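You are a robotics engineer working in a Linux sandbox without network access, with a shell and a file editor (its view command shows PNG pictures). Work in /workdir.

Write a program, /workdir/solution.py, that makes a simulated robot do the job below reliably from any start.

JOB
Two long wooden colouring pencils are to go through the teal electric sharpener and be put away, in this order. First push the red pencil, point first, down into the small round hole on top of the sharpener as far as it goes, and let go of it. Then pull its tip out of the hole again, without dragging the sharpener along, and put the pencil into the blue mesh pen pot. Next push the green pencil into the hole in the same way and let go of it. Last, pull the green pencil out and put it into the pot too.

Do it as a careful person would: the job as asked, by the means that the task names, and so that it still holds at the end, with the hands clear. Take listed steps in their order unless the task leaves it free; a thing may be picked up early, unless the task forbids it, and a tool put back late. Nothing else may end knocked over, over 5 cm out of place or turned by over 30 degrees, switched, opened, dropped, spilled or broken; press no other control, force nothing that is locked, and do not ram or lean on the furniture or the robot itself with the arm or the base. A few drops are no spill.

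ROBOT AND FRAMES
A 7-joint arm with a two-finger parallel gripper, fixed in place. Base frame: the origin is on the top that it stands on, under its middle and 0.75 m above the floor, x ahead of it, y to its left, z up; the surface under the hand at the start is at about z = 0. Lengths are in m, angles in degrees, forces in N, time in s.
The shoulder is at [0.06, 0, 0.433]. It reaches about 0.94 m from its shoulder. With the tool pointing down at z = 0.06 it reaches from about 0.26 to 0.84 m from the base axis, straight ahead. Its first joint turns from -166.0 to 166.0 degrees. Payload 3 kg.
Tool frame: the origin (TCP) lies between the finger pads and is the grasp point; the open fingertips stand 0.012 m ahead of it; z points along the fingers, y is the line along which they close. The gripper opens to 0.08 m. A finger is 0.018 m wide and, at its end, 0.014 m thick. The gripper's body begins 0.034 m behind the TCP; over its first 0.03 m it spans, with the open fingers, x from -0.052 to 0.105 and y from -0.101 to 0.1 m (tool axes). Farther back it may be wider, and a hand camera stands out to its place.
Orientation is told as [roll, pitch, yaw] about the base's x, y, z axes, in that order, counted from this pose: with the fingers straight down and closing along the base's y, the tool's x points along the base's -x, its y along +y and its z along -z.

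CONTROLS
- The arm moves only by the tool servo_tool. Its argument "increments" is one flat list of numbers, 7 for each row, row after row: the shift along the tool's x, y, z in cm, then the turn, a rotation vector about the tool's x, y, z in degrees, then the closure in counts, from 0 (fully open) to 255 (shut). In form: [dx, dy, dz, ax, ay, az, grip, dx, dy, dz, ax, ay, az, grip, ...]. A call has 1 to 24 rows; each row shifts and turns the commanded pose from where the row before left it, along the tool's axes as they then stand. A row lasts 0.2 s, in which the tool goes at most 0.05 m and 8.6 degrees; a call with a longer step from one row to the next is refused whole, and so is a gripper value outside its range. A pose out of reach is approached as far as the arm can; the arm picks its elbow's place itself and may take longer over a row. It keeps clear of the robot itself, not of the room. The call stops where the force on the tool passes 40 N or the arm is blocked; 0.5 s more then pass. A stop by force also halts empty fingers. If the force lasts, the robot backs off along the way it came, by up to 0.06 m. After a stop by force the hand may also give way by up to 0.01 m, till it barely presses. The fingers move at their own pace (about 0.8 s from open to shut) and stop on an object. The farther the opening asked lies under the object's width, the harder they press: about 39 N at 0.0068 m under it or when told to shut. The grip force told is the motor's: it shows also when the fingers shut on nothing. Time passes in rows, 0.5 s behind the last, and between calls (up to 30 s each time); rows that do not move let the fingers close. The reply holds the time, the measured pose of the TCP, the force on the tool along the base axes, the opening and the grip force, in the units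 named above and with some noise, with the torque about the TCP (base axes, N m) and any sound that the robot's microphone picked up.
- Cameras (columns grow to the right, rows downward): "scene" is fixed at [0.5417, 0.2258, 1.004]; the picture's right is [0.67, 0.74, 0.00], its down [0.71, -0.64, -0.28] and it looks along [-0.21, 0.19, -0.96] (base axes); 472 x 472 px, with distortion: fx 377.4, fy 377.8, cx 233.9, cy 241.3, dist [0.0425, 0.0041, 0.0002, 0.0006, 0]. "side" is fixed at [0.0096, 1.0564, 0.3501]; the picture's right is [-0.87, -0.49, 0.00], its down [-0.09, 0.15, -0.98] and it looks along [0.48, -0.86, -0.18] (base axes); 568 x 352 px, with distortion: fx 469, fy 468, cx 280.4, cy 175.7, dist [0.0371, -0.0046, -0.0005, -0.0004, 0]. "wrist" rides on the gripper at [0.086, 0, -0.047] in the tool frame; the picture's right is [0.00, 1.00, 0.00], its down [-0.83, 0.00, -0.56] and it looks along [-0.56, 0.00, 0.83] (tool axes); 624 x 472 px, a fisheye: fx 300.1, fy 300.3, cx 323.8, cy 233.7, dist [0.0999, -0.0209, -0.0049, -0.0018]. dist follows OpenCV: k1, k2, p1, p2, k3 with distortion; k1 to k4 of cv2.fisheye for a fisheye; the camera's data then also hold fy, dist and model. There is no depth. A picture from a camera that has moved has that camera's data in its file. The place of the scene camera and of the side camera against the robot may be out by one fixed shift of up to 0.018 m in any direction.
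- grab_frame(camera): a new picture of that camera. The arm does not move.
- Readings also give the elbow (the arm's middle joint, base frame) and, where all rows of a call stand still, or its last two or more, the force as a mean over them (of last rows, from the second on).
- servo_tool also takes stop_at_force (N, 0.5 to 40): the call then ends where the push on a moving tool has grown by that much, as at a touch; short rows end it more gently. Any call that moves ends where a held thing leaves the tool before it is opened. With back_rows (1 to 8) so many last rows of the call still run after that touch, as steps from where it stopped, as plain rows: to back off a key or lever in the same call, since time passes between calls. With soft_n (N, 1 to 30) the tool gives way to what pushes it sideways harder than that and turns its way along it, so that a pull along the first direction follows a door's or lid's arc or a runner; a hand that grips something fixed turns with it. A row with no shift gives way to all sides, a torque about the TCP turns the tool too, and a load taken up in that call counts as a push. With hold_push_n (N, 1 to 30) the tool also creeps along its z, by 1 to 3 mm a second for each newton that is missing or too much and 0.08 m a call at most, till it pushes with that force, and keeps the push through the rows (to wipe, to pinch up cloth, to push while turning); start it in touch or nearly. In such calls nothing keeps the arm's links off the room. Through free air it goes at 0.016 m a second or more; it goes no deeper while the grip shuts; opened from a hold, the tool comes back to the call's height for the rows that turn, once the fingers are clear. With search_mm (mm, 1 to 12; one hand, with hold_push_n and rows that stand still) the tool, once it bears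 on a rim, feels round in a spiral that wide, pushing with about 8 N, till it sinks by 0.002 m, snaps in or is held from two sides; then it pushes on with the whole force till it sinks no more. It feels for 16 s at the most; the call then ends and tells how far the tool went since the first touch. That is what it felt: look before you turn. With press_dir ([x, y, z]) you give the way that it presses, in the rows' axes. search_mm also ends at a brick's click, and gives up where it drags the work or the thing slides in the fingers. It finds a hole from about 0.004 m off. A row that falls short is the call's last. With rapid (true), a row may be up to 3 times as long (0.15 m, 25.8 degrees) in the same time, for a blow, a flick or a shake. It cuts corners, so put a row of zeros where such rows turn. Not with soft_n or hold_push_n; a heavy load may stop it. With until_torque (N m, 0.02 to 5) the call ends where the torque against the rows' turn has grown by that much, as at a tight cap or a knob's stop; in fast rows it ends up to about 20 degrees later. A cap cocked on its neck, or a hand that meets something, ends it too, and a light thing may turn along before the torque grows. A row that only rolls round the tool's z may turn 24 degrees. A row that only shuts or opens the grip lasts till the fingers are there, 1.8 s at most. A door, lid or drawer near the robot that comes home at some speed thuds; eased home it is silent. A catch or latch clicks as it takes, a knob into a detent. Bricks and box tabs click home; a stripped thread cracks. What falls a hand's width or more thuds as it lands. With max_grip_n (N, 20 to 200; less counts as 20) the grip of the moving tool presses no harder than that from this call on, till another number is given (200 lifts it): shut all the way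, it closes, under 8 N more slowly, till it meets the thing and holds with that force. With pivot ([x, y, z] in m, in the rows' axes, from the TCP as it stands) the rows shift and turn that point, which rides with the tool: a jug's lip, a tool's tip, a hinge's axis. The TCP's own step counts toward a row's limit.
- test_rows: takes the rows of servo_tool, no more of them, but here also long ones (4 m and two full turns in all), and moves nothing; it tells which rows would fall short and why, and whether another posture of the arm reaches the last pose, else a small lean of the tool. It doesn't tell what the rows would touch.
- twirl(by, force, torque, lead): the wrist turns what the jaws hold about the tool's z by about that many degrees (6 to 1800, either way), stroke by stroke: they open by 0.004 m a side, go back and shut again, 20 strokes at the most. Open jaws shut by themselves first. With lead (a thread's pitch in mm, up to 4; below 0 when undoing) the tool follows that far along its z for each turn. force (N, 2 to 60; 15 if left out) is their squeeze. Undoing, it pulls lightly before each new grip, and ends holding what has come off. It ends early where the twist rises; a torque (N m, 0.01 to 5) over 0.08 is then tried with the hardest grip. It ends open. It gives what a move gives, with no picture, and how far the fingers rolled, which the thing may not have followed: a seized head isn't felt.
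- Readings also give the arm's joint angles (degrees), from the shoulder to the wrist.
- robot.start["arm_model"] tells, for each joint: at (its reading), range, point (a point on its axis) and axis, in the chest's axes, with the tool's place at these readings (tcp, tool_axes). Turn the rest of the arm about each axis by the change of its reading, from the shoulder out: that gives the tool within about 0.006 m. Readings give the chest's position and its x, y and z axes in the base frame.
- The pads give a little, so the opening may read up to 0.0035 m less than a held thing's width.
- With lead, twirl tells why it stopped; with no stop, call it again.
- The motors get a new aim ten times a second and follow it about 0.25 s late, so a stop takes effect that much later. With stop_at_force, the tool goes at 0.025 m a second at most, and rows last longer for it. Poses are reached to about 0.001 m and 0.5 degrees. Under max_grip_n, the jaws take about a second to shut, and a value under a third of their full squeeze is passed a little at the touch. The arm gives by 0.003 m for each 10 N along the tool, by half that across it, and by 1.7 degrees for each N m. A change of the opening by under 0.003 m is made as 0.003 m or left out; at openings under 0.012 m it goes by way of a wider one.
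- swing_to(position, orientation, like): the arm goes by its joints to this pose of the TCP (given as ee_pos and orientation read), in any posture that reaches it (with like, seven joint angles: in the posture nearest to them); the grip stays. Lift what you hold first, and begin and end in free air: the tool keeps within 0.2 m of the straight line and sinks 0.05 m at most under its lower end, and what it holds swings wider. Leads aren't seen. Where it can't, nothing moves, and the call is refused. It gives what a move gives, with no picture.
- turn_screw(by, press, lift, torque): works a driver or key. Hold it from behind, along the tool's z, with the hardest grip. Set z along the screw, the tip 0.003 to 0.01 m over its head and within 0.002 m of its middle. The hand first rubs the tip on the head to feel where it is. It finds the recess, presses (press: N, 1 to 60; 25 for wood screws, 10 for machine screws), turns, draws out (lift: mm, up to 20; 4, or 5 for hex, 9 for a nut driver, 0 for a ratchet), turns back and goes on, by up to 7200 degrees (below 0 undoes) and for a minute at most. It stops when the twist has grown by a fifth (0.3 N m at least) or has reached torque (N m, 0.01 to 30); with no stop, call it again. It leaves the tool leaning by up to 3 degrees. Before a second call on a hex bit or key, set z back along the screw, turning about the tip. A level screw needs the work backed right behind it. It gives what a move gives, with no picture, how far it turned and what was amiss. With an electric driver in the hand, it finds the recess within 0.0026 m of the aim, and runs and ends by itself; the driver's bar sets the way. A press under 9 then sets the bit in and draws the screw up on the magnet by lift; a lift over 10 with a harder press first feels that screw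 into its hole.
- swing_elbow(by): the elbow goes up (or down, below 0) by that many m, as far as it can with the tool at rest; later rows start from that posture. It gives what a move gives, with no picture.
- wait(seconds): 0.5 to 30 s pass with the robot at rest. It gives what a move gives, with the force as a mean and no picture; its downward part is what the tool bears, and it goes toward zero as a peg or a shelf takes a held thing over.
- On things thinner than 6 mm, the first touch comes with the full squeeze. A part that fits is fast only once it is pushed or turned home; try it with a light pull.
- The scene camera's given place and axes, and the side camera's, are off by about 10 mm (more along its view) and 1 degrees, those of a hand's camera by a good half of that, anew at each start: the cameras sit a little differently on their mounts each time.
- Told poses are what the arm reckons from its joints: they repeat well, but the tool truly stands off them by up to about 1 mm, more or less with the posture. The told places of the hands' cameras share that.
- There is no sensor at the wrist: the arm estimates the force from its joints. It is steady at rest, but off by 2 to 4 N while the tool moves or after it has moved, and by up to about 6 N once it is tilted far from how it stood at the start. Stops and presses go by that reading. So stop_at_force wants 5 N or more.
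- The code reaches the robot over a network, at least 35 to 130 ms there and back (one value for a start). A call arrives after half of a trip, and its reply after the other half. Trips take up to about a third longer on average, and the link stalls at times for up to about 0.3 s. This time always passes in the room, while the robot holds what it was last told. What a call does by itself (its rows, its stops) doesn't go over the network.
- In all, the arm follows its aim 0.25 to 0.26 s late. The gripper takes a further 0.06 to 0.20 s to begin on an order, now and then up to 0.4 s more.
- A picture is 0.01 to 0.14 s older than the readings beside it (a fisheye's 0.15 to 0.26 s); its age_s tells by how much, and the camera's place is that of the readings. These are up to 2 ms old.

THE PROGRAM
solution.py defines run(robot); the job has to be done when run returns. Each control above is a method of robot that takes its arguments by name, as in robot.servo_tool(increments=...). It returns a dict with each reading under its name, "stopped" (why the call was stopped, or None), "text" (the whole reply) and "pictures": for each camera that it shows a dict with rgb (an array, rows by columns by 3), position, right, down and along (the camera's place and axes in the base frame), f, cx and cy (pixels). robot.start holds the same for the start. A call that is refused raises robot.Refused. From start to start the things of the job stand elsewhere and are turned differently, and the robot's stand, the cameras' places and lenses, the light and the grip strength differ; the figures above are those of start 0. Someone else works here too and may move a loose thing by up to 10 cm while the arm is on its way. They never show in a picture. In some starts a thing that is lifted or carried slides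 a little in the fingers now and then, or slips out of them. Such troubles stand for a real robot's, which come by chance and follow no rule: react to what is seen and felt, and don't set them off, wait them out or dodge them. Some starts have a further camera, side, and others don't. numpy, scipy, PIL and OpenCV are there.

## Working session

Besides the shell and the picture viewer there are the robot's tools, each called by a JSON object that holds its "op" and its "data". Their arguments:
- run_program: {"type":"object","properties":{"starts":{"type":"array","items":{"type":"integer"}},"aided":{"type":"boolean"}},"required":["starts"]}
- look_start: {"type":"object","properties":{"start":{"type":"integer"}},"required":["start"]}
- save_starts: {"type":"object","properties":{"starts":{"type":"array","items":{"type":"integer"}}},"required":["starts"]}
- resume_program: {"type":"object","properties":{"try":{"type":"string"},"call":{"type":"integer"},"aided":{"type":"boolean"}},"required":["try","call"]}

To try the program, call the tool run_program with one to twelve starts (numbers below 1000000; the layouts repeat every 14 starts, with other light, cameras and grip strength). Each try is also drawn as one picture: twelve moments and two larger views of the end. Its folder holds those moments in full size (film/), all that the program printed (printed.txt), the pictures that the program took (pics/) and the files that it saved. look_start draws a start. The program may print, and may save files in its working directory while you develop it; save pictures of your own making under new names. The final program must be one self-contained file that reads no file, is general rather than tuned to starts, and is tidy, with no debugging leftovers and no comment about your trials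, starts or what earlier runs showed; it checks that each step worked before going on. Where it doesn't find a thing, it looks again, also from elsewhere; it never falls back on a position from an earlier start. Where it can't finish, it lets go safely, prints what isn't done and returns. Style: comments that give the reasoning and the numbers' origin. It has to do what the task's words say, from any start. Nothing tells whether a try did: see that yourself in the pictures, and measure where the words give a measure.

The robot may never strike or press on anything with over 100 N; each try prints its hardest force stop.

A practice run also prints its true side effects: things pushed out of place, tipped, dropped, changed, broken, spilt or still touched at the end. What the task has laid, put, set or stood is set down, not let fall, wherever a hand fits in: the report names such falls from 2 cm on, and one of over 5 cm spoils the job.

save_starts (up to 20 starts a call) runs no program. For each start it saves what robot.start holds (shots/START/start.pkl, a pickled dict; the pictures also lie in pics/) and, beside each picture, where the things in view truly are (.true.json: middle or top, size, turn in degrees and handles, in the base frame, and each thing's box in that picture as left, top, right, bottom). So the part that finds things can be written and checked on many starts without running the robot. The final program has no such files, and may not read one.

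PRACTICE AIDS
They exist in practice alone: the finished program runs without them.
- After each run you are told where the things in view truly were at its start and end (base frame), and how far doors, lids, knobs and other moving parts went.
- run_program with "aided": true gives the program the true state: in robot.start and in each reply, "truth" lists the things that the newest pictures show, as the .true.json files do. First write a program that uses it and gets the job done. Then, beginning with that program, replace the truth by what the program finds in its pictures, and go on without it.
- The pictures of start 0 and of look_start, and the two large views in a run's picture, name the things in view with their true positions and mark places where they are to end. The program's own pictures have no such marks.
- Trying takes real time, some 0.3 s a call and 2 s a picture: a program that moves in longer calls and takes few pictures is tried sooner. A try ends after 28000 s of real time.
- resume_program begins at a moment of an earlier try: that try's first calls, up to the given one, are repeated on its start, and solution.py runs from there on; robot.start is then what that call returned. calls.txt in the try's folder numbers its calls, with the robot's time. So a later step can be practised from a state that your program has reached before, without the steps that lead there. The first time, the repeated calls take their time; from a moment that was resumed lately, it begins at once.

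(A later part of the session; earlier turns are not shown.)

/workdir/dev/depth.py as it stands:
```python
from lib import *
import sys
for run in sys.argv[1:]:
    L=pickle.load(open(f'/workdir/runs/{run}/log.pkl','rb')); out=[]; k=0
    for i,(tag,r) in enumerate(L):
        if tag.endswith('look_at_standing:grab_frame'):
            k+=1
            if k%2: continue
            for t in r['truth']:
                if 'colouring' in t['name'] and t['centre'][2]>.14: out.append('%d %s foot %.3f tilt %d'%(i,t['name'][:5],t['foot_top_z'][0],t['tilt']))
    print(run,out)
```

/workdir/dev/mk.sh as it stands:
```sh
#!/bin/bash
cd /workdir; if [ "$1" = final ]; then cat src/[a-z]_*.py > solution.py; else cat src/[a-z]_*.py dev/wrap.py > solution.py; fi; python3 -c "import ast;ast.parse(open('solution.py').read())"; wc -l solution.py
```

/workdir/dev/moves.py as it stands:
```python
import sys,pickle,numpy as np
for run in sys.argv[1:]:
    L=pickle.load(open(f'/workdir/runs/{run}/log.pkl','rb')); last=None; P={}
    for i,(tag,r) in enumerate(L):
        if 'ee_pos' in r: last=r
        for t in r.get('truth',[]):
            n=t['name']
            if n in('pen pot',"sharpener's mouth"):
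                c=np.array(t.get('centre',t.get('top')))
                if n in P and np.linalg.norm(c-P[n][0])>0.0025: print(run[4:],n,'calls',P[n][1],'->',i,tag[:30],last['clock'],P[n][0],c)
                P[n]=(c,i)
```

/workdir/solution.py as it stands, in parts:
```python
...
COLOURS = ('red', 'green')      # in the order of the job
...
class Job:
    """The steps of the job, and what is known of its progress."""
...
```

{"op": "run_program", "data": {"starts": [16965,20002,20003,20004,20005,20006,20007,20008], "aided": true}}

```text
start 16965: the program ran to its end; ended at 333 s after 215 calls; force stops 0; side effects: none; picture: runs/029_start16965/film.png
truly, at the start (base frame, m): blunt colouring pencil middle [0.569, 0.365, 0.004], turned -135.0 degrees; sharpener's mouth top [0.553, 0.265, 0.08], turned -177.0 degrees; pen pot middle [0.558, 0.547, 0.049], turned 138.0 degrees; colouring pencil middle [0.256, 0.309, 0.004], turned -135.0 degrees; left lamp head middle [0.658, -0.081, 0.332], turned to 0.0 degrees (shut 0.0, open -35.0); left lamp switch middle [0.686, -0.085, 0.032], turned to 12.0 degrees (shut -12.0, open 12.0); felt pen middle [0.462, -0.033, 0.006], turned -51.0 degrees; felt pen middle [0.453, -0.022, 0.006], turned -50.0 degrees; left panel lamp plug middle [0.517, -0.385, 0.14], turned -135.0 degrees; felt pen middle [0.442, -0.014, 0.006], turned -50.0 degrees; rust felt pen cap middle [0.468, 0.025, 0.006], turned -50.0 degrees; felt pen cap middle [0.417, -0.069, 0.006], turned -51.0 degrees; rust felt pen middle [0.424, -0.012, 0.006], turned -50.0 degrees; salmon felt pen middle [0.423, 0.005, 0.006], turned -50.0 degrees; felt pen cap middle [0.409, -0.059, 0.006], turned -50.0 degrees; eraser middle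 [0.559, 0.071, 0.006], turned -110.0 degrees
truly, at the end (base frame, m): blunt colouring pencil middle [0.555, 0.56, 0.074], turned 42.0 degrees; sharpener's mouth top [0.553, 0.265, 0.08], turned -177.0 degrees; pen pot middle [0.558, 0.547, 0.049], turned 138.0 degrees; colouring pencil middle [0.548, 0.56, 0.076], turned 27.0 degrees; left lamp head middle [0.658, -0.081, 0.332], turned to 0.0 degrees (shut 0.0, open -35.0); electric pencil sharpener middle [0.554, 0.247, 0.059], turned -177.0 degrees; shavings tray middle [0.552, 0.278, 0.027], turned -177.0 degrees
truly, parts that move: left lamp head turns from 0 (shut) to -35 (open) degrees: 0 at the start, 0 to 0 on the way, 0 at the end; left lamp switch turns from -12 (shut) to 12 (open) degrees: 12 at the start, 12 to 12 on the way, 12 at the end; left table drawer slides from 0 (shut) to 320 (open) mm: 0 at the start, 0 to 0 on the way, 0 at the end
Both pencils have been through the sharpener and stand in the pot.
 calls 215

start 20002: the program ran to its end; ended at 341 s after 215 calls; force stops 0; side effects: none; picture: runs/029_start20002/film.png
truly, at the start (base frame, m): blunt colouring pencil middle [0.604, 0.4, 0.004], turned -135.0 degrees; sharpener's mouth top [0.597, 0.278, 0.08], turned 40.0 degrees; pen pot middle [0.795, 0.34, 0.049], turned -139.0 degrees; colouring pencil middle [0.292, 0.345, 0.004], turned -135.0 degrees; felt pen middle [0.333, 0.171, 0.006], turned -48.0 degrees; wine felt pen middle [0.341, 0.16, 0.006], turned 42.0 degrees; felt pen middle [0.352, 0.151, 0.006], turned -48.0 degrees; electric pencil sharpener middle [0.586, 0.292, 0.059], turned 40.0 degrees; felt pen middle [0.362, 0.142, 0.006], turned -48.0 degrees; felt pen middle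 [0.372, 0.13, 0.006], turned -48.0 degrees; felt pen cap middle [0.427, 0.142, 0.006], turned -49.0 degrees; lime felt pen middle [0.381, 0.12, 0.006], turned -49.0 degrees; felt pen cap middle [0.29, 0.133, 0.006], turned -48.0 degrees; wine felt pen cap middle [0.299, 0.122, 0.006], turned 42.0 degrees; felt pen cap middle [0.309, 0.113, 0.006], turned -48.0 degrees; forest felt pen middle [0.4, 0.1, 0.006], turned -49.0 degrees
truly, at the end (base frame, m): blunt colouring pencil middle [0.81, 0.33, 0.074], turned 130.0 degrees; sharpener's mouth top [0.597, 0.278, 0.08], turned 40.0 degrees; pen pot middle [0.796, 0.338, 0.049], turned -140.0 degrees; colouring pencil middle [0.816, 0.348, 0.077], turned -149.0 degrees; left lamp head middle [0.694, -0.045, 0.332], turned to 0.0 degrees (shut 0.0, open -35.0); electric pencil sharpener middle [0.586, 0.292, 0.059], turned 40.0 degrees; shavings tray middle [0.606, 0.268, 0.027], turned 40.0 degrees; eraser middle [0.594, 0.106, 0.006], turned -110.0 degrees
truly, parts that move: left lamp head turns from 0 (shut) to -35 (open) degrees: 0 at the start, 0 to 0 on the way, 0 at the end; left lamp switch turns from -12 (shut) to 12 (open) degrees: 12 at the start, 12 to 12 on the way, 12 at the end
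Both pencils have been through the sharpener and stand in the pot.
 calls 215

start 20003: the program ran to its end; ended at 329 s after 210 calls; force stops 0; side effects: none; picture: runs/029_start20003/film.png
truly, at the start (base frame, m): blunt colouring pencil middle [0.569, 0.365, 0.004], turned -135.0 degrees; sharpener's mouth top [0.553, 0.265, 0.08], turned -177.0 degrees; pen pot middle [0.558, 0.547, 0.049], turned 138.0 degrees; colouring pencil middle [0.256, 0.309, 0.004], turned -135.0 degrees; electric pencil sharpener middle [0.554, 0.247, 0.059], turned -177.0 degrees; shavings tray middle [0.552, 0.278, 0.027], turned -177.0 degrees
truly, at the end (base frame, m): blunt colouring pencil middle [0.553, 0.56, 0.074], turned -29.0 degrees; sharpener's mouth top [0.553, 0.265, 0.08], turned -177.0 degrees; pen pot middle [0.558, 0.547, 0.049], turned 138.0 degrees; colouring pencil middle [0.543, 0.559, 0.077], turned 14.0 degrees; left lamp head middle [0.658, -0.081, 0.332], turned to 0.0 degrees (shut 0.0, open -35.0); electric pencil sharpener middle [0.554, 0.247, 0.059], turned -177.0 degrees; shavings tray middle [0.552, 0.278, 0.027], turned -177.0 degrees
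truly, parts that move: left lamp head turns from 0 (shut) to -35 (open) degrees: 0 at the start, 0 to 0 on the way, 0 at the end; left table drawer slides from 0 (shut) to 320 (open) mm: 0 at the start, 0 to 0 on the way, 0 at the end
Both pencils have been through the sharpener and stand in the pot.
 calls 208

start 20004: the program ran to its end; ended at 336 s after 211 calls; force stops 0; side effects: none; picture: runs/029_start20004/film.png
truly, at the start (base frame, m): blunt colouring pencil middle [0.604, 0.329, 0.004], turned -135.0 degrees; sharpener's mouth top [0.578, 0.218, 0.08], turned -161.0 degrees; pen pot middle [0.533, 0.547, 0.049], turned 60.0 degrees; colouring pencil middle [0.292, 0.274, 0.004], turned -135.0 degrees; electric pencil sharpener middle [0.584, 0.201, 0.059], turned -161.0 degrees; left lamp head middle [0.694, -0.116, 0.332], turned to 0.0 degrees (shut 0.0, open -35.0); felt pen cap middle [0.428, 0.071, 0.006], turned -49.0 degrees; felt pen middle [0.352, 0.081, 0.006], turned -48.0 degrees; felt pen middle [0.362, 0.071, 0.006], turned -48.0 degrees; wine felt pen middle [0.341, 0.09, 0.006], turned 42.0 degrees; felt pen middle [0.333, 0.101, 0.006], turned -48.0 degrees; felt pen middle [0.372, 0.059, 0.006], turned -48.0 degrees; lime felt pen middle [0.381, 0.049, 0.006], turned -49.0 degrees; forest felt pen middle [0.4, 0.029, 0.006], turned -49.0 degrees; sky felt pen middle [0.411, 0.021, 0.006], turned -49.0 degrees; felt pen middle [0.384, 0.033, 0.006], turned -49.0 degrees
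truly, at the end (base frame, m): blunt colouring pencil middle [0.535, 0.562, 0.074], turned 40.0 degrees; sharpener's mouth top [0.578, 0.218, 0.08], turned -161.0 degrees; pen pot middle [0.533, 0.547, 0.049], turned 60.0 degrees; colouring pencil middle [0.52, 0.559, 0.076], turned -13.0 degrees; electric pencil sharpener middle [0.584, 0.201, 0.059], turned -161.0 degrees; left lamp head middle [0.694, -0.116, 0.332], turned to 0.0 degrees (shut 0.0, open -35.0); shavings tray middle [0.574, 0.23, 0.027], turned -161.0 degrees
truly, parts that move: left lamp head turns from 0 (shut) to -35 (open) degrees: 0 at the start, 0 to 0 on the way, 0 at the end; left table drawer slides from 0 (shut) to 320 (open) mm: 0 at the start, 0 to 0 on the way, 0 at the end
Both pencils have been through the sharpener and stand in the pot.
 calls 211

start 20005: the program ran to its end; ended at 396 s after 226 calls; force stops 0; side effects: none; picture: runs/029_start20005/film.png
truly, at the start (base frame, m): blunt colouring pencil middle [0.604, 0.4, 0.004], turned -135.0 degrees; sharpener's mouth top [0.561, 0.254, 0.08], turned -1.0 degrees; pen pot middle [0.492, 0.6, 0.049], turned -59.0 degrees; colouring pencil middle [0.292, 0.345, 0.004], turned -135.0 degrees; electric pencil sharpener middle [0.561, 0.272, 0.059], turned -1.0 degrees; felt pen middle [0.333, 0.171, 0.006], turned -48.0 degrees; shavings tray middle [0.561, 0.241, 0.027], turned -1.0 degrees; wine felt pen middle [0.341, 0.16, 0.006], turned 42.0 degrees; felt pen middle [0.352, 0.151, 0.006], turned -48.0 degrees; felt pen middle [0.362, 0.142, 0.006], turned -48.0 degrees; felt pen cap middle [0.427, 0.142, 0.006], turned -49.0 degrees; felt pen middle [0.372, 0.13, 0.006], turned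 -48.0 degrees; lime felt pen middle [0.381, 0.12, 0.006], turned -49.0 degrees; left lamp head middle [0.694, -0.045, 0.332], turned to 0.0 degrees (shut 0.0, open -35.0); forest felt pen middle [0.4, 0.1, 0.006], turned -49.0 degrees; sky felt pen middle [0.411, 0.092, 0.006], turned -49.0 degrees
truly, at the end (base frame, m): blunt colouring pencil middle [0.482, 0.611, 0.074], turned 44.0 degrees; sharpener's mouth top [0.561, 0.254, 0.08], turned -1.0 degrees; pen pot middle [0.492, 0.6, 0.049], turned -59.0 degrees; colouring pencil middle [0.494, 0.616, 0.076], turned -58.0 degrees; electric pencil sharpener middle [0.561, 0.272, 0.059], turned -1.0 degrees; left lamp head middle [0.694, -0.045, 0.332], turned to 0.0 degrees (shut 0.0, open -35.0); shavings tray middle [0.561, 0.241, 0.027], turned -1.0 degrees
truly, parts that move: left lamp head turns from 0 (shut) to -35 (open) degrees: 0 at the start, 0 to 0 on the way, 0 at the end
Both pencils have been through the sharpener and stand in the pot.
 calls 226

start 20006: the program ran to its end; ended at 268 s after 187 calls; force stops 0; side effects: none; picture: runs/029_start20006/film.png
truly, at the start (base frame, m): blunt colouring pencil middle [0.569, 0.365, 0.004], turned -135.0 degrees; sharpener's mouth top [0.473, 0.18, 0.08], turned -135.0 degrees; pen pot middle [0.612, 0.579, 0.049], turned -166.0 degrees; colouring pencil middle [0.256, 0.309, 0.004], turned -135.0 degrees; electric pencil sharpener middle [0.485, 0.167, 0.059], turned -135.0 degrees; shavings tray middle [0.463, 0.189, 0.027], turned -135.0 degrees; felt pen cap middle [0.392, 0.107, 0.006], turned -49.0 degrees; pencil middle [0.655, 0.204, 0.004], turned -41.0 degrees; felt pen middle [0.297, 0.136,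 0.006], turned -48.0 degrees; felt pen middle [0.317, 0.116, 0.006], turned -48.0 degrees; wine felt pen middle [0.306, 0.125, 0.006], turned 42.0 degrees; felt pen middle [0.327, 0.107, 0.006], turned -48.0 degrees; felt pen middle [0.337, 0.095, 0.006], turned -48.0 degrees; lime felt pen middle [0.346, 0.084, 0.006], turned -49.0 degrees; eraser middle [0.559, 0.071, 0.006], turned -110.0 degrees; left lamp head middle [0.658, -0.081, 0.332], turned to 0.0 degrees (shut 0.0, open -35.0)
truly, at the end (base frame, m): blunt colouring pencil middle [0.61, 0.593, 0.074], turned 36.0 degrees; sharpener's mouth top [0.473, 0.18, 0.08], turned -135.0 degrees; pen pot middle [0.611, 0.579, 0.049], turned -166.0 degrees; colouring pencil middle [0.601, 0.593, 0.076], turned 33.0 degrees; left lamp head middle [0.658, -0.081, 0.332], turned to 0.0 degrees (shut 0.0, open -35.0); electric pencil sharpener middle [0.485, 0.167, 0.059], turned -135.0 degrees; shavings tray middle [0.463, 0.189, 0.027], turned -135.0 degrees
truly, parts that move: left lamp head turns from 0 (shut) to -35 (open) degrees: 0 at the start, 0 to 0 on the way, 0 at the end
Both pencils have been through the sharpener and stand in the pot.
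 calls 187

start 20007: the program ran to its end; ended at 253 s after 178 calls; force stops 0; side effects: none; picture: runs/029_start20007/film.png
truly, at the start (base frame, m): blunt colouring pencil middle [0.604, 0.329, 0.004], turned -135.0 degrees; sharpener's mouth top [0.495, 0.14, 0.08], turned -87.0 degrees; pen pot middle [0.518, 0.547, 0.049], turned 9.0 degrees; colouring pencil middle [0.292, 0.274, 0.004], turned -135.0 degrees
truly, at the end (base frame, m): blunt colouring pencil middle [0.517, 0.561, 0.073], turned 47.0 degrees; sharpener's mouth top [0.495, 0.14, 0.08], turned -87.0 degrees; pen pot middle [0.518, 0.547, 0.049], turned 9.0 degrees; colouring pencil middle [0.528, 0.564, 0.077], turned 12.0 degrees; electric pencil sharpener middle [0.513, 0.141, 0.059], turned -87.0 degrees; left lamp head middle [0.694, -0.116, 0.332], turned to 0.0 degrees (shut 0.0, open -35.0); shavings tray middle [0.482, 0.139, 0.027], turned -87.0 degrees
truly, parts that move: left lamp head turns from 0 (shut) to -35 (open) degrees: 0 at the start, 0 to 0 on the way, 0 at the end; left table drawer slides from 0 (shut) to 320 (open) mm: 0 at the start, 0 to 0 on the way, 0 at the end
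Both pencils have been through the sharpener and stand in the pot.
 calls 178

start 20008: the program ran to its end; ended at 250 s after 169 calls; force stops 0; side effects: none; picture: runs/029_start20008/film.png
truly, at the start (base frame, m): blunt colouring pencil middle [0.604, 0.4, 0.004], turned -135.0 degrees; sharpener's mouth top [0.539, 0.198, 0.08], turned 58.0 degrees; pen pot middle [0.638, 0.607, 0.049], turned -89.0 degrees; colouring pencil middle [0.292, 0.345, 0.004], turned -135.0 degrees; electric pencil sharpener middle [0.524, 0.207, 0.059], turned 58.0 degrees; felt pen middle [0.333, 0.171, 0.006], turned -48.0 degrees; wine felt pen middle [0.341, 0.16, 0.006], turned 42.0 degrees; felt pen middle [0.352, 0.151, 0.006], turned -48.0 degrees; felt pen middle [0.362, 0.142, 0.006], turned -48.0 degrees; felt pen middle [0.372, 0.13, 0.006], turned -48.0 degrees; felt pen cap middle [0.427, 0.142, 0.006], turned -49.0 degrees; lime felt pen middle [0.381, 0.12, 0.006], turned -49.0 degrees; felt pen cap middle [0.29, 0.133, 0.006], turned -48.0 degrees; shavings tray middle [0.55, 0.191, 0.027], turned 58.0 degrees; wine felt pen cap middle [0.299, 0.122, 0.006], turned 42.0 degrees; felt pen cap middle [0.309, 0.113, 0.006], turned -48.0 degrees
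truly, at the end (base frame, m): blunt colouring pencil middle [0.641, 0.621, 0.074], turned 93.0 degrees; sharpener's mouth top [0.539, 0.198, 0.08], turned 58.0 degrees; pen pot middle [0.638, 0.607, 0.049], turned -89.0 degrees; colouring pencil middle [0.632, 0.621, 0.076], turned -29.0 degrees; left lamp head middle [0.694, -0.045, 0.332], turned to 0.0 degrees (shut 0.0, open -35.0); electric pencil sharpener middle [0.524, 0.207, 0.059], turned 58.0 degrees; shavings tray middle [0.55, 0.191, 0.027], turned 58.0 degrees
truly, parts that move: left lamp head turns from 0 (shut) to -35 (open) degrees: 0 at the start, 0 to 0 on the way, 0 at the end; left table drawer slides from 0 (shut) to 320 (open) mm: 0 at the start, 0 to 0 on the way, 0 at the end
Both pencils have been through the sharpener and stand in the pot.
 calls 169
```

```bash
cd /workdir/dev; R=$(cd ../runs; ls -d 029_*); python3 depth.py $R; python3 moves.py $R; for r in $R; do echo -n "$r aim moves: "; grep -E "aim_at_mouth|look_at_standing:servo" ../runs/$r/out.txt | awk '/aim_at/{n++} /look_at_standing/{if(n){printf "%d ",n}; n=0} END{print ""}'; done; grep -c look_closer ../runs/029_*/out.txt; grep -h "find_potted" ../runs/029_start16965/out.txt
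```

```text
029_start16965 ['101 blunt foot 0.080 tilt 174', '178 colou foot 0.081 tilt 176']
029_start20002 ['95 blunt foot 0.081 tilt 176', '178 colou foot 0.081 tilt 174']
029_start20003 ['95 blunt foot 0.081 tilt 177', '170 colou foot 0.080 tilt 174']
029_start20004 ['100 blunt foot 0.081 tilt 174', '174 colou foot 0.081 tilt 178']
029_start20005 ['115 blunt foot 0.081 tilt 175', '189 colou foot 0.080 tilt 173']
029_start20006 ['64 blunt foot 0.081 tilt 174', '150 colou foot 0.081 tilt 178']
029_start20007 ['67 blunt foot 0.080 tilt 174', '141 colou foot 0.081 tilt 178']
029_start20008 ['58 blunt foot 0.081 tilt 175', '132 colou foot 0.080 tilt 173']
029_start16965 aim moves: 3 2 
029_start20002 aim moves: 1 2 
029_start20003 aim moves: 1 1 
029_start20004 aim moves: 2 1 
029_start20005 aim moves: 2 1 
029_start20006 aim moves: 3 5 
029_start20007 aim moves: 4 1 
029_start20008 aim moves: 1 1 
../runs/029_start16965/out.txt:0
../runs/029_start20002/out.txt:2
../runs/029_start20003/out.txt:0
../runs/029_start20004/out.txt:0
../runs/029_start20005/out.txt:0
../runs/029_start20006/out.txt:0
../runs/029_start20007/out.txt:0
../runs/029_start20008/out.txt:0
    > find_potted ['red'] None 0.2s
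    > find_potted ['green'] None 0.3s
    > find_potted ['red'] None 0.2s
    > find_potted ['green'] None 0.2s
    > find_potted ['red'] P(565.1 511.1 4.0 | -0.110 0.600 0.793) 0.2s
    > find_potted ['green'] None 0.2s
    > find_potted ['red'] P(567.1 515.0 4.0 | -0.151 0.529 0.835) 0.2s
    > find_potted ['green'] P(558.1 518.1 4.0 | -0.145 0.508 0.849) 0.3s
```

```bash
cd /workdir; for r in 029_start20006 029_start20007; do grep -B2 -E "aim_at_mouth" runs/$r/out.txt | cut -c1-150; echo; done; grep -B8 -A12 look_closer runs/029_start20002/out.txt | cut -c1-150
```

```text
    > measure_held ['red'] P(-129.6 0.4 42.1 | 0.973 0.000 -0.232) 0.0s
    > find_mouth  [0.4721 0.1802 0.118 ] 0.0s
  44 push_in/aim_at_mouth:servo_tool 69.0 [0.4624, 0.1857, 0.2696] [0.5, 76.5, 149.0] F [4.8, -0.8, 3.1] w 0.006  
    > measure_held ['red'] P(-130.2 0.4 41.0 | 0.975 0.000 -0.224) 0.0s
    > find_mouth  [0.4719 0.1797 0.118 ] 0.0s
  47 push_in/aim_at_mouth:servo_tool 71.0 [0.4626, 0.1868, 0.2684] [-0.5, 76.9, 147.6] F [4.7, -1.1, 2.3] w 0.006  
    > measure_held ['red'] P(-130.6 0.4 39.9 | 0.976 0.000 -0.216) 0.0s
    > find_mouth  [0.4721 0.1797 0.118 ] 0.0s
  50 push_in/aim_at_mouth:servo_tool 73.0 [0.4626, 0.1866, 0.2686] [0.3, 77.6, 148.4] F [4.8, -1.3, 2.4] w 0.006  
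--
    > measure_held ['green'] P(-127.2 0.5 48.9 | 0.959 0.000 -0.284) 0.0s
    > find_mouth  [0.4721 0.1799 0.118 ] 0.0s
  124 push_in/aim_at_mouth:servo_tool 187.3 [0.4639, 0.1866, 0.314] [0.0, 73.9, 148.3] F [3.5, -2.0, 1.3] w 0.006  
--
    > share ['teal'] 0.000 0.0s
    > share ['yellow'] 0.000 0.0s
  127 push_in/aim_at_mouth:servo_tool 189.9 [0.4621, 0.1848, 0.2687] [0.9, 73.5, 149.2] F [5.8, -1.6, 1.4] w 0.006  
--
    > share ['teal'] 0.000 0.0s
    > share ['yellow'] 0.000 0.0s
  130 push_in/aim_at_mouth:servo_tool 191.9 [0.4622, 0.1847, 0.2684] [0.9, 73.5, 149.2] F [6.0, -1.5, 1.1] w 0.006  
    > measure_held ['green'] P(-127.3 -0.1 48.3 | 0.960 0.000 -0.280) 0.0s
    > find_mouth  [0.4721 0.1799 0.118 ] 0.0s
  133 push_in/aim_at_mouth:servo_tool 193.9 [0.4622, 0.1857, 0.2695] [-1.6, 73.7, 147.3] F [6.3, -1.7, 0.7] w 0.006  
    > measure_held ['green'] P(-127.4 -0.4 48.3 | 0.960 0.000 -0.280) 0.0s
    > find_mouth  [0.4721 0.1799 0.118 ] 0.0s
  136 push_in/aim_at_mouth:servo_tool 196.0 [0.4629, 0.1856, 0.2684] [0.1, 73.9, 148.9] F [5.7, -1.8, 0.8] w 0.006  

    > measure_held ['red'] P(-130.5 0.4 38.6 | 0.978 0.000 -0.207) 0.0s
    > find_mouth  [0.4936 0.1402 0.118 ] 0.0s
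  44 push_in/aim_at_mouth:servo_tool 65.7 [0.4848, 0.1471, 0.268] [1.8, 78.1, 145.0] F [-1.3, 4.1, 1.7] w 0.0061  
--
    > share ['teal'] 0.000 0.0s
    > share ['yellow'] 0.000 0.0s
  47 push_in/aim_at_mouth:servo_tool 67.7 [0.4847, 0.1468, 0.2691] [-0.6, 78.2, 142.1] F [-1.7, 2.9, 1.0] w 0.0061  
--
    > share ['teal'] 0.000 0.0s
    > share ['yellow'] 0.000 0.0s
  50 push_in/aim_at_mouth:servo_tool 69.6 [0.484, 0.1476, 0.2692] [0.0, 78.7, 143.2] F [-0.9, 3.3, 2.1] w 0.0061  
--
    > share ['teal'] 0.000 0.0s
    > share ['yellow'] 0.000 0.0s
  53 push_in/aim_at_mouth:servo_tool 71.6 [0.4848, 0.1468, 0.2689] [0.5, 79.2, 143.8] F [-1.1, 3.9, 2.1] w 0.0061  
--
    > measure_held ['green'] P(-131.7 0.2 38.2 | 0.979 0.000 -0.205) 0.0s
    > find_mouth  [0.4936 0.1405 0.118 ] 0.0s
  127 push_in/aim_at_mouth:servo_tool 183.4 [0.485, 0.1463, 0.2696] [0.9, 78.2, 143.9] F [-2.2, 2.7, 1.1] w 0.0061  

  130 survey:swing_to 221.0 [0.5485, 0.1564, 0.4502] [0.1, 5.1, 124.4] F [-0.5, -0.7, 1.4] w 0.08  
    > find_mouth  [0.5973 0.2784 0.118 ] 0.2s
    > find_pot  [0.789  0.3369 0.    ] 0.3s
    > find_potted ['red'] P(775.9 363.9 4.0 | 0.423 -0.316 0.849) 0.2s
    > find_potted ['green'] None 0.2s
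    > find_standing ['green'] None 0.0s
    > measure_lying ['green'] None 0.0s
    > find_lying ['green'] None 0.0s
  133 pick_up/look_closer:swing_to 227.8 [0.252, 0.3132, 0.4497] [-0.2, 34.0, 134.8] F [-1.1, -1.2, 0.6] w 0.08  
  136 pick_up/look_closer:swing_to 230.2 [0.3228, 0.3842, 0.45] [0.1, 33.9, 134.8] F [-1.6, -0.7, 0.6] w 0.08  
    > measure_lying ['green'] P(230.6 405.4 3.7 | 0.708 -0.706 -0.000) 0.0s
    > follow_lying ['green'] P(230.8 405.6 3.7 | 0.708 -0.706 -0.000) 0.0s
    > find_lying ['green'] P(230.6 405.4 3.7 | 0.708 -0.706 -0.000) 0.0s
    > choose  (0.135,1) 0.1s
  139 pick_up:swing_to 232.8 [0.26, 0.3762, 0.3496] [-0.2, 34.1, 134.8] F [-1.6, -0.6, 2.4] w 0.08  
  140 pick_up:servo_tool 234.2 [0.2593, 0.3763, 0.2305] [0.1, 34.1, 135.3] F [-1.5, -0.2, 3.0] w 0.08  
    > mount [ 1.2 -0.1  2.6] [ 0.22 -0.07 -0.13] 8 2298
    > measure_lying ['green'] P(229.7 406.2 3.7 | 0.705 -0.709 -0.000) 0.0s
    > find_mouth  None 0.0s
    > find_pot  None 0.0s
    > choose  (0.135,1) 0.1s
  143 pick_up:servo_tool 238.0 [0.3268, 0.3089, 0.1796] [-0.1, -12.0, 135.0] F [0.7, -0.1, 0.0] w 0.08  
```

```bash
cd /workdir; dev/mk.sh; cat >> solution.py <<'E'

_iip = Job.is_in_pot
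def _forced(self, colour):
    keep = self.desk.potted; self.desk.potted = {}
    try:
        r = _iip(self, colour)
        other = COLOURS[1 - COLOURS.index(colour)]
        print('forced is_in_pot', colour, r, 'survey had', list(keep))
        return r
    finally:
        self.desk.potted = keep
Job.is_in_pot = _forced
E
```

```text
1305 solution.py
```

{"op": "run_program", "data": {"starts": [20002,20009,20010], "aided": true}}

```text
start 20002: the program ran to its end; ended at 353 s after 224 calls; force stops 0; side effects: none; picture: runs/030_start20002/film.png
truly, at the start (base frame, m): blunt colouring pencil middle [0.604, 0.4, 0.004], turned -135.0 degrees; sharpener's mouth top [0.597, 0.278, 0.08], turned 40.0 degrees; pen pot middle [0.795, 0.34, 0.049], turned -139.0 degrees; colouring pencil middle [0.292, 0.345, 0.004], turned -135.0 degrees; felt pen middle [0.333, 0.171, 0.006], turned -48.0 degrees; wine felt pen middle [0.341, 0.16, 0.006], turned 42.0 degrees; felt pen middle [0.352, 0.151, 0.006], turned -48.0 degrees; electric pencil sharpener middle [0.586, 0.292, 0.059], turned 40.0 degrees; felt pen middle [0.362, 0.142, 0.006], turned -48.0 degrees; felt pen middle [0.372, 0.13, 0.006], turned -48.0 degrees; felt pen cap middle [0.427, 0.142, 0.006], turned -49.0 degrees; lime felt pen middle [0.381, 0.12, 0.006], turned -49.0 degrees; felt pen cap middle [0.29, 0.133, 0.006], turned -48.0 degrees; wine felt pen cap middle [0.299, 0.122, 0.006], turned 42.0 degrees; felt pen cap middle [0.309, 0.113, 0.006], turned -48.0 degrees; forest felt pen middle [0.4, 0.1, 0.006], turned -49.0 degrees
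truly, at the end (base frame, m): blunt colouring pencil middle [0.814, 0.34, 0.075], turned -161.0 degrees; sharpener's mouth top [0.597, 0.278, 0.08], turned 40.0 degrees; pen pot middle [0.795, 0.34, 0.049], turned -139.0 degrees; colouring pencil middle [0.804, 0.327, 0.076], turned -82.0 degrees; left lamp head middle [0.694, -0.045, 0.332], turned to 0.0 degrees (shut 0.0, open -35.0); electric pencil sharpener middle [0.586, 0.292, 0.059], turned 40.0 degrees
truly, parts that move: left lamp head turns from 0 (shut) to -35 (open) degrees: 0 at the start, 0 to 0 on the way, 0 at the end; left lamp switch turns from -12 (shut) to 12 (open) degrees: 12 at the start, 12 to 12 on the way, 12 at the end
forced is_in_pot red True survey had ['red']
forced is_in_pot green True survey had ['red', 'green']
Both pencils have been through the sharpener and stand in the pot.
 calls 224

start 20009: the program ran to its end; ended at 363 s after 231 calls; force stops 0; side effects: none; picture: runs/030_start20009/film.png
truly, at the start (base frame, m): blunt colouring pencil middle [0.604, 0.4, 0.004], turned -135.0 degrees; sharpener's mouth top [0.549, 0.251, 0.08], turned 126.0 degrees; pen pot middle [0.641, 0.609, 0.049], turned -174.0 degrees; colouring pencil middle [0.292, 0.345, 0.004], turned -135.0 degrees; left lamp head middle [0.694, -0.045, 0.332], turned to 0.0 degrees (shut 0.0, open -35.0); electric pencil sharpener middle [0.535, 0.24, 0.059], turned 126.0 degrees; felt pen cap middle [0.427, 0.142, 0.006], turned -49.0 degrees; felt pen middle [0.372, 0.13, 0.006], turned -48.0 degrees; lime felt pen middle [0.381, 0.12, 0.006], turned -49.0 degrees; felt pen middle [0.362, 0.142, 0.006], turned -48.0 degrees; felt pen middle [0.352, 0.151,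 0.006], turned -48.0 degrees; forest felt pen middle [0.4, 0.1, 0.006], turned -49.0 degrees; sky felt pen middle [0.411, 0.092, 0.006], turned -49.0 degrees; wine felt pen middle [0.341, 0.16, 0.006], turned 42.0 degrees; felt pen middle [0.333, 0.171, 0.006], turned -48.0 degrees; navy felt pen middle [0.42, 0.082, 0.006], turned 41.0 degrees
truly, at the end (base frame, m): blunt colouring pencil middle [0.641, 0.622, 0.073], turned 5.0 degrees; sharpener's mouth top [0.549, 0.251, 0.08], turned 126.0 degrees; pen pot middle [0.641, 0.608, 0.049], turned -174.0 degrees; colouring pencil middle [0.632, 0.623, 0.076], turned 2.0 degrees
truly, parts that move: left lamp head turns from 0 (shut) to -35 (open) degrees: 0 at the start, 0 to 0 on the way, 0 at the end; left table drawer slides from 0 (shut) to 320 (open) mm: 0 at the start, 0 to 0 on the way, 0 at the end
forced is_in_pot red True survey had ['red']
forced is_in_pot green True survey had ['red', 'green']
Both pencils have been through the sharpener and stand in the pot.
 calls 231

start 20010: the program ran to its end; ended at 284 s after 186 calls; force stops 0; side effects: none; picture: runs/030_start20010/film.png
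truly, at the start (base frame, m): blunt colouring pencil middle [0.604, 0.4, 0.004], turned -135.0 degrees; sharpener's mouth top [0.516, 0.229, 0.08], turned -87.0 degrees; pen pot middle [0.491, 0.395, 0.049], turned 76.0 degrees; colouring pencil middle [0.292, 0.345, 0.004], turned -135.0 degrees; electric pencil sharpener middle [0.534, 0.23, 0.059], turned -87.0 degrees; left lamp head middle [0.694, -0.045, 0.332], turned to 0.0 degrees (shut 0.0, open -35.0); felt pen cap middle [0.427, 0.142, 0.006], turned -49.0 degrees; sky felt pen middle [0.411, 0.092, 0.006], turned -49.0 degrees; navy felt pen middle [0.42, 0.082, 0.006], turned 41.0 degrees; forest felt pen middle [0.4, 0.1, 0.006], turned -49.0 degrees; shavings tray middle [0.503, 0.228, 0.027], turned -87.0 degrees; felt pen middle [0.432, 0.071, 0.006], turned -49.0 degrees; magenta felt pen cap middle [0.487, 0.082, 0.006], turned -50.0 degrees; raspberry felt pen middle [0.442, 0.062, 0.006], turned -50.0 degrees; lime felt pen middle [0.381, 0.12, 0.006], turned -49.0 degrees; felt pen middle [0.372, 0.13, 0.006], turned -48.0 degrees
truly, at the end (base frame, m): blunt colouring pencil middle [0.484, 0.408, 0.074], turned -22.0 degrees; sharpener's mouth top [0.516, 0.229, 0.08], turned -87.0 degrees; pen pot middle [0.491, 0.395, 0.049], turned 76.0 degrees; colouring pencil middle [0.491, 0.41, 0.076], turned -9.0 degrees; electric pencil sharpener middle [0.534, 0.23, 0.059], turned -87.0 degrees
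truly, parts that move: left lamp head turns from 0 (shut) to -35 (open) degrees: 0 at the start, 0 to 0 on the way, 0 at the end; left table drawer slides from 0 (shut) to 320 (open) mm: 0 at the start, 0 to 0 on the way, 0 at the end
forced is_in_pot red True survey had ['red']
forced is_in_pot green True survey had ['red', 'green']
Both pencils have been through the sharpener and stand in the pot.
 calls 184
```

```bash
cd /workdir; dev/mk.sh final; awk 'length>116{print FILENAME": "FNR": "length}' solution.py; grep -n -i -E "truth|open\(|pickle|\.json|start [0-9]|run [0-9]|trial|TODO|debug|time\.sleep" solution.py; python3 -m pyflakes solution.py 2>&1 | head; python3 -c "
import ast,re
s=open('solution.py').read(); t=ast.parse(s)
for n in ast.walk(t):
    if isinstance(n,(ast.FunctionDef,ast.ClassDef)) and len(re.findall(r'\b'+n.name+r'\b',s))<2: print('unused',n.name)
for n in t.body:
    if isinstance(n,ast.Assign):
        k=n.targets[0].id
        if len(re.findall(r'\b'+k+r'\b',s))<2: print('unused',k)
"; grep -n "print(" solution.py; md5sum solution.py; cp solution.py dev/final_v31.py; python3 -c "print([(s,s%14) for s in range(300006,300020)])"
```

```text
1261 solution.py
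python3.13: No module named pyflakes
unused run
1229:                print(f'{colour} pencil: {setback}')
1257:            print(f'Not done: the {colour} pencil has not been through the sharpener.')
1259:            print(f'Not done: the {colour} pencil is not in the pot.')
1261:        print('Both pencils have been through the sharpener and stand in the pot.')
370714d70bb75035306629cc52541d38  solution.py
[(300006, 0), (300007, 1), (300008, 2), (300009, 3), (300010, 4), (300011, 5), (300012, 6), (300013, 7), (300014, 8), (300015, 9), (300016, 10), (300017, 11), (300018, 12), (300019, 13)]
```

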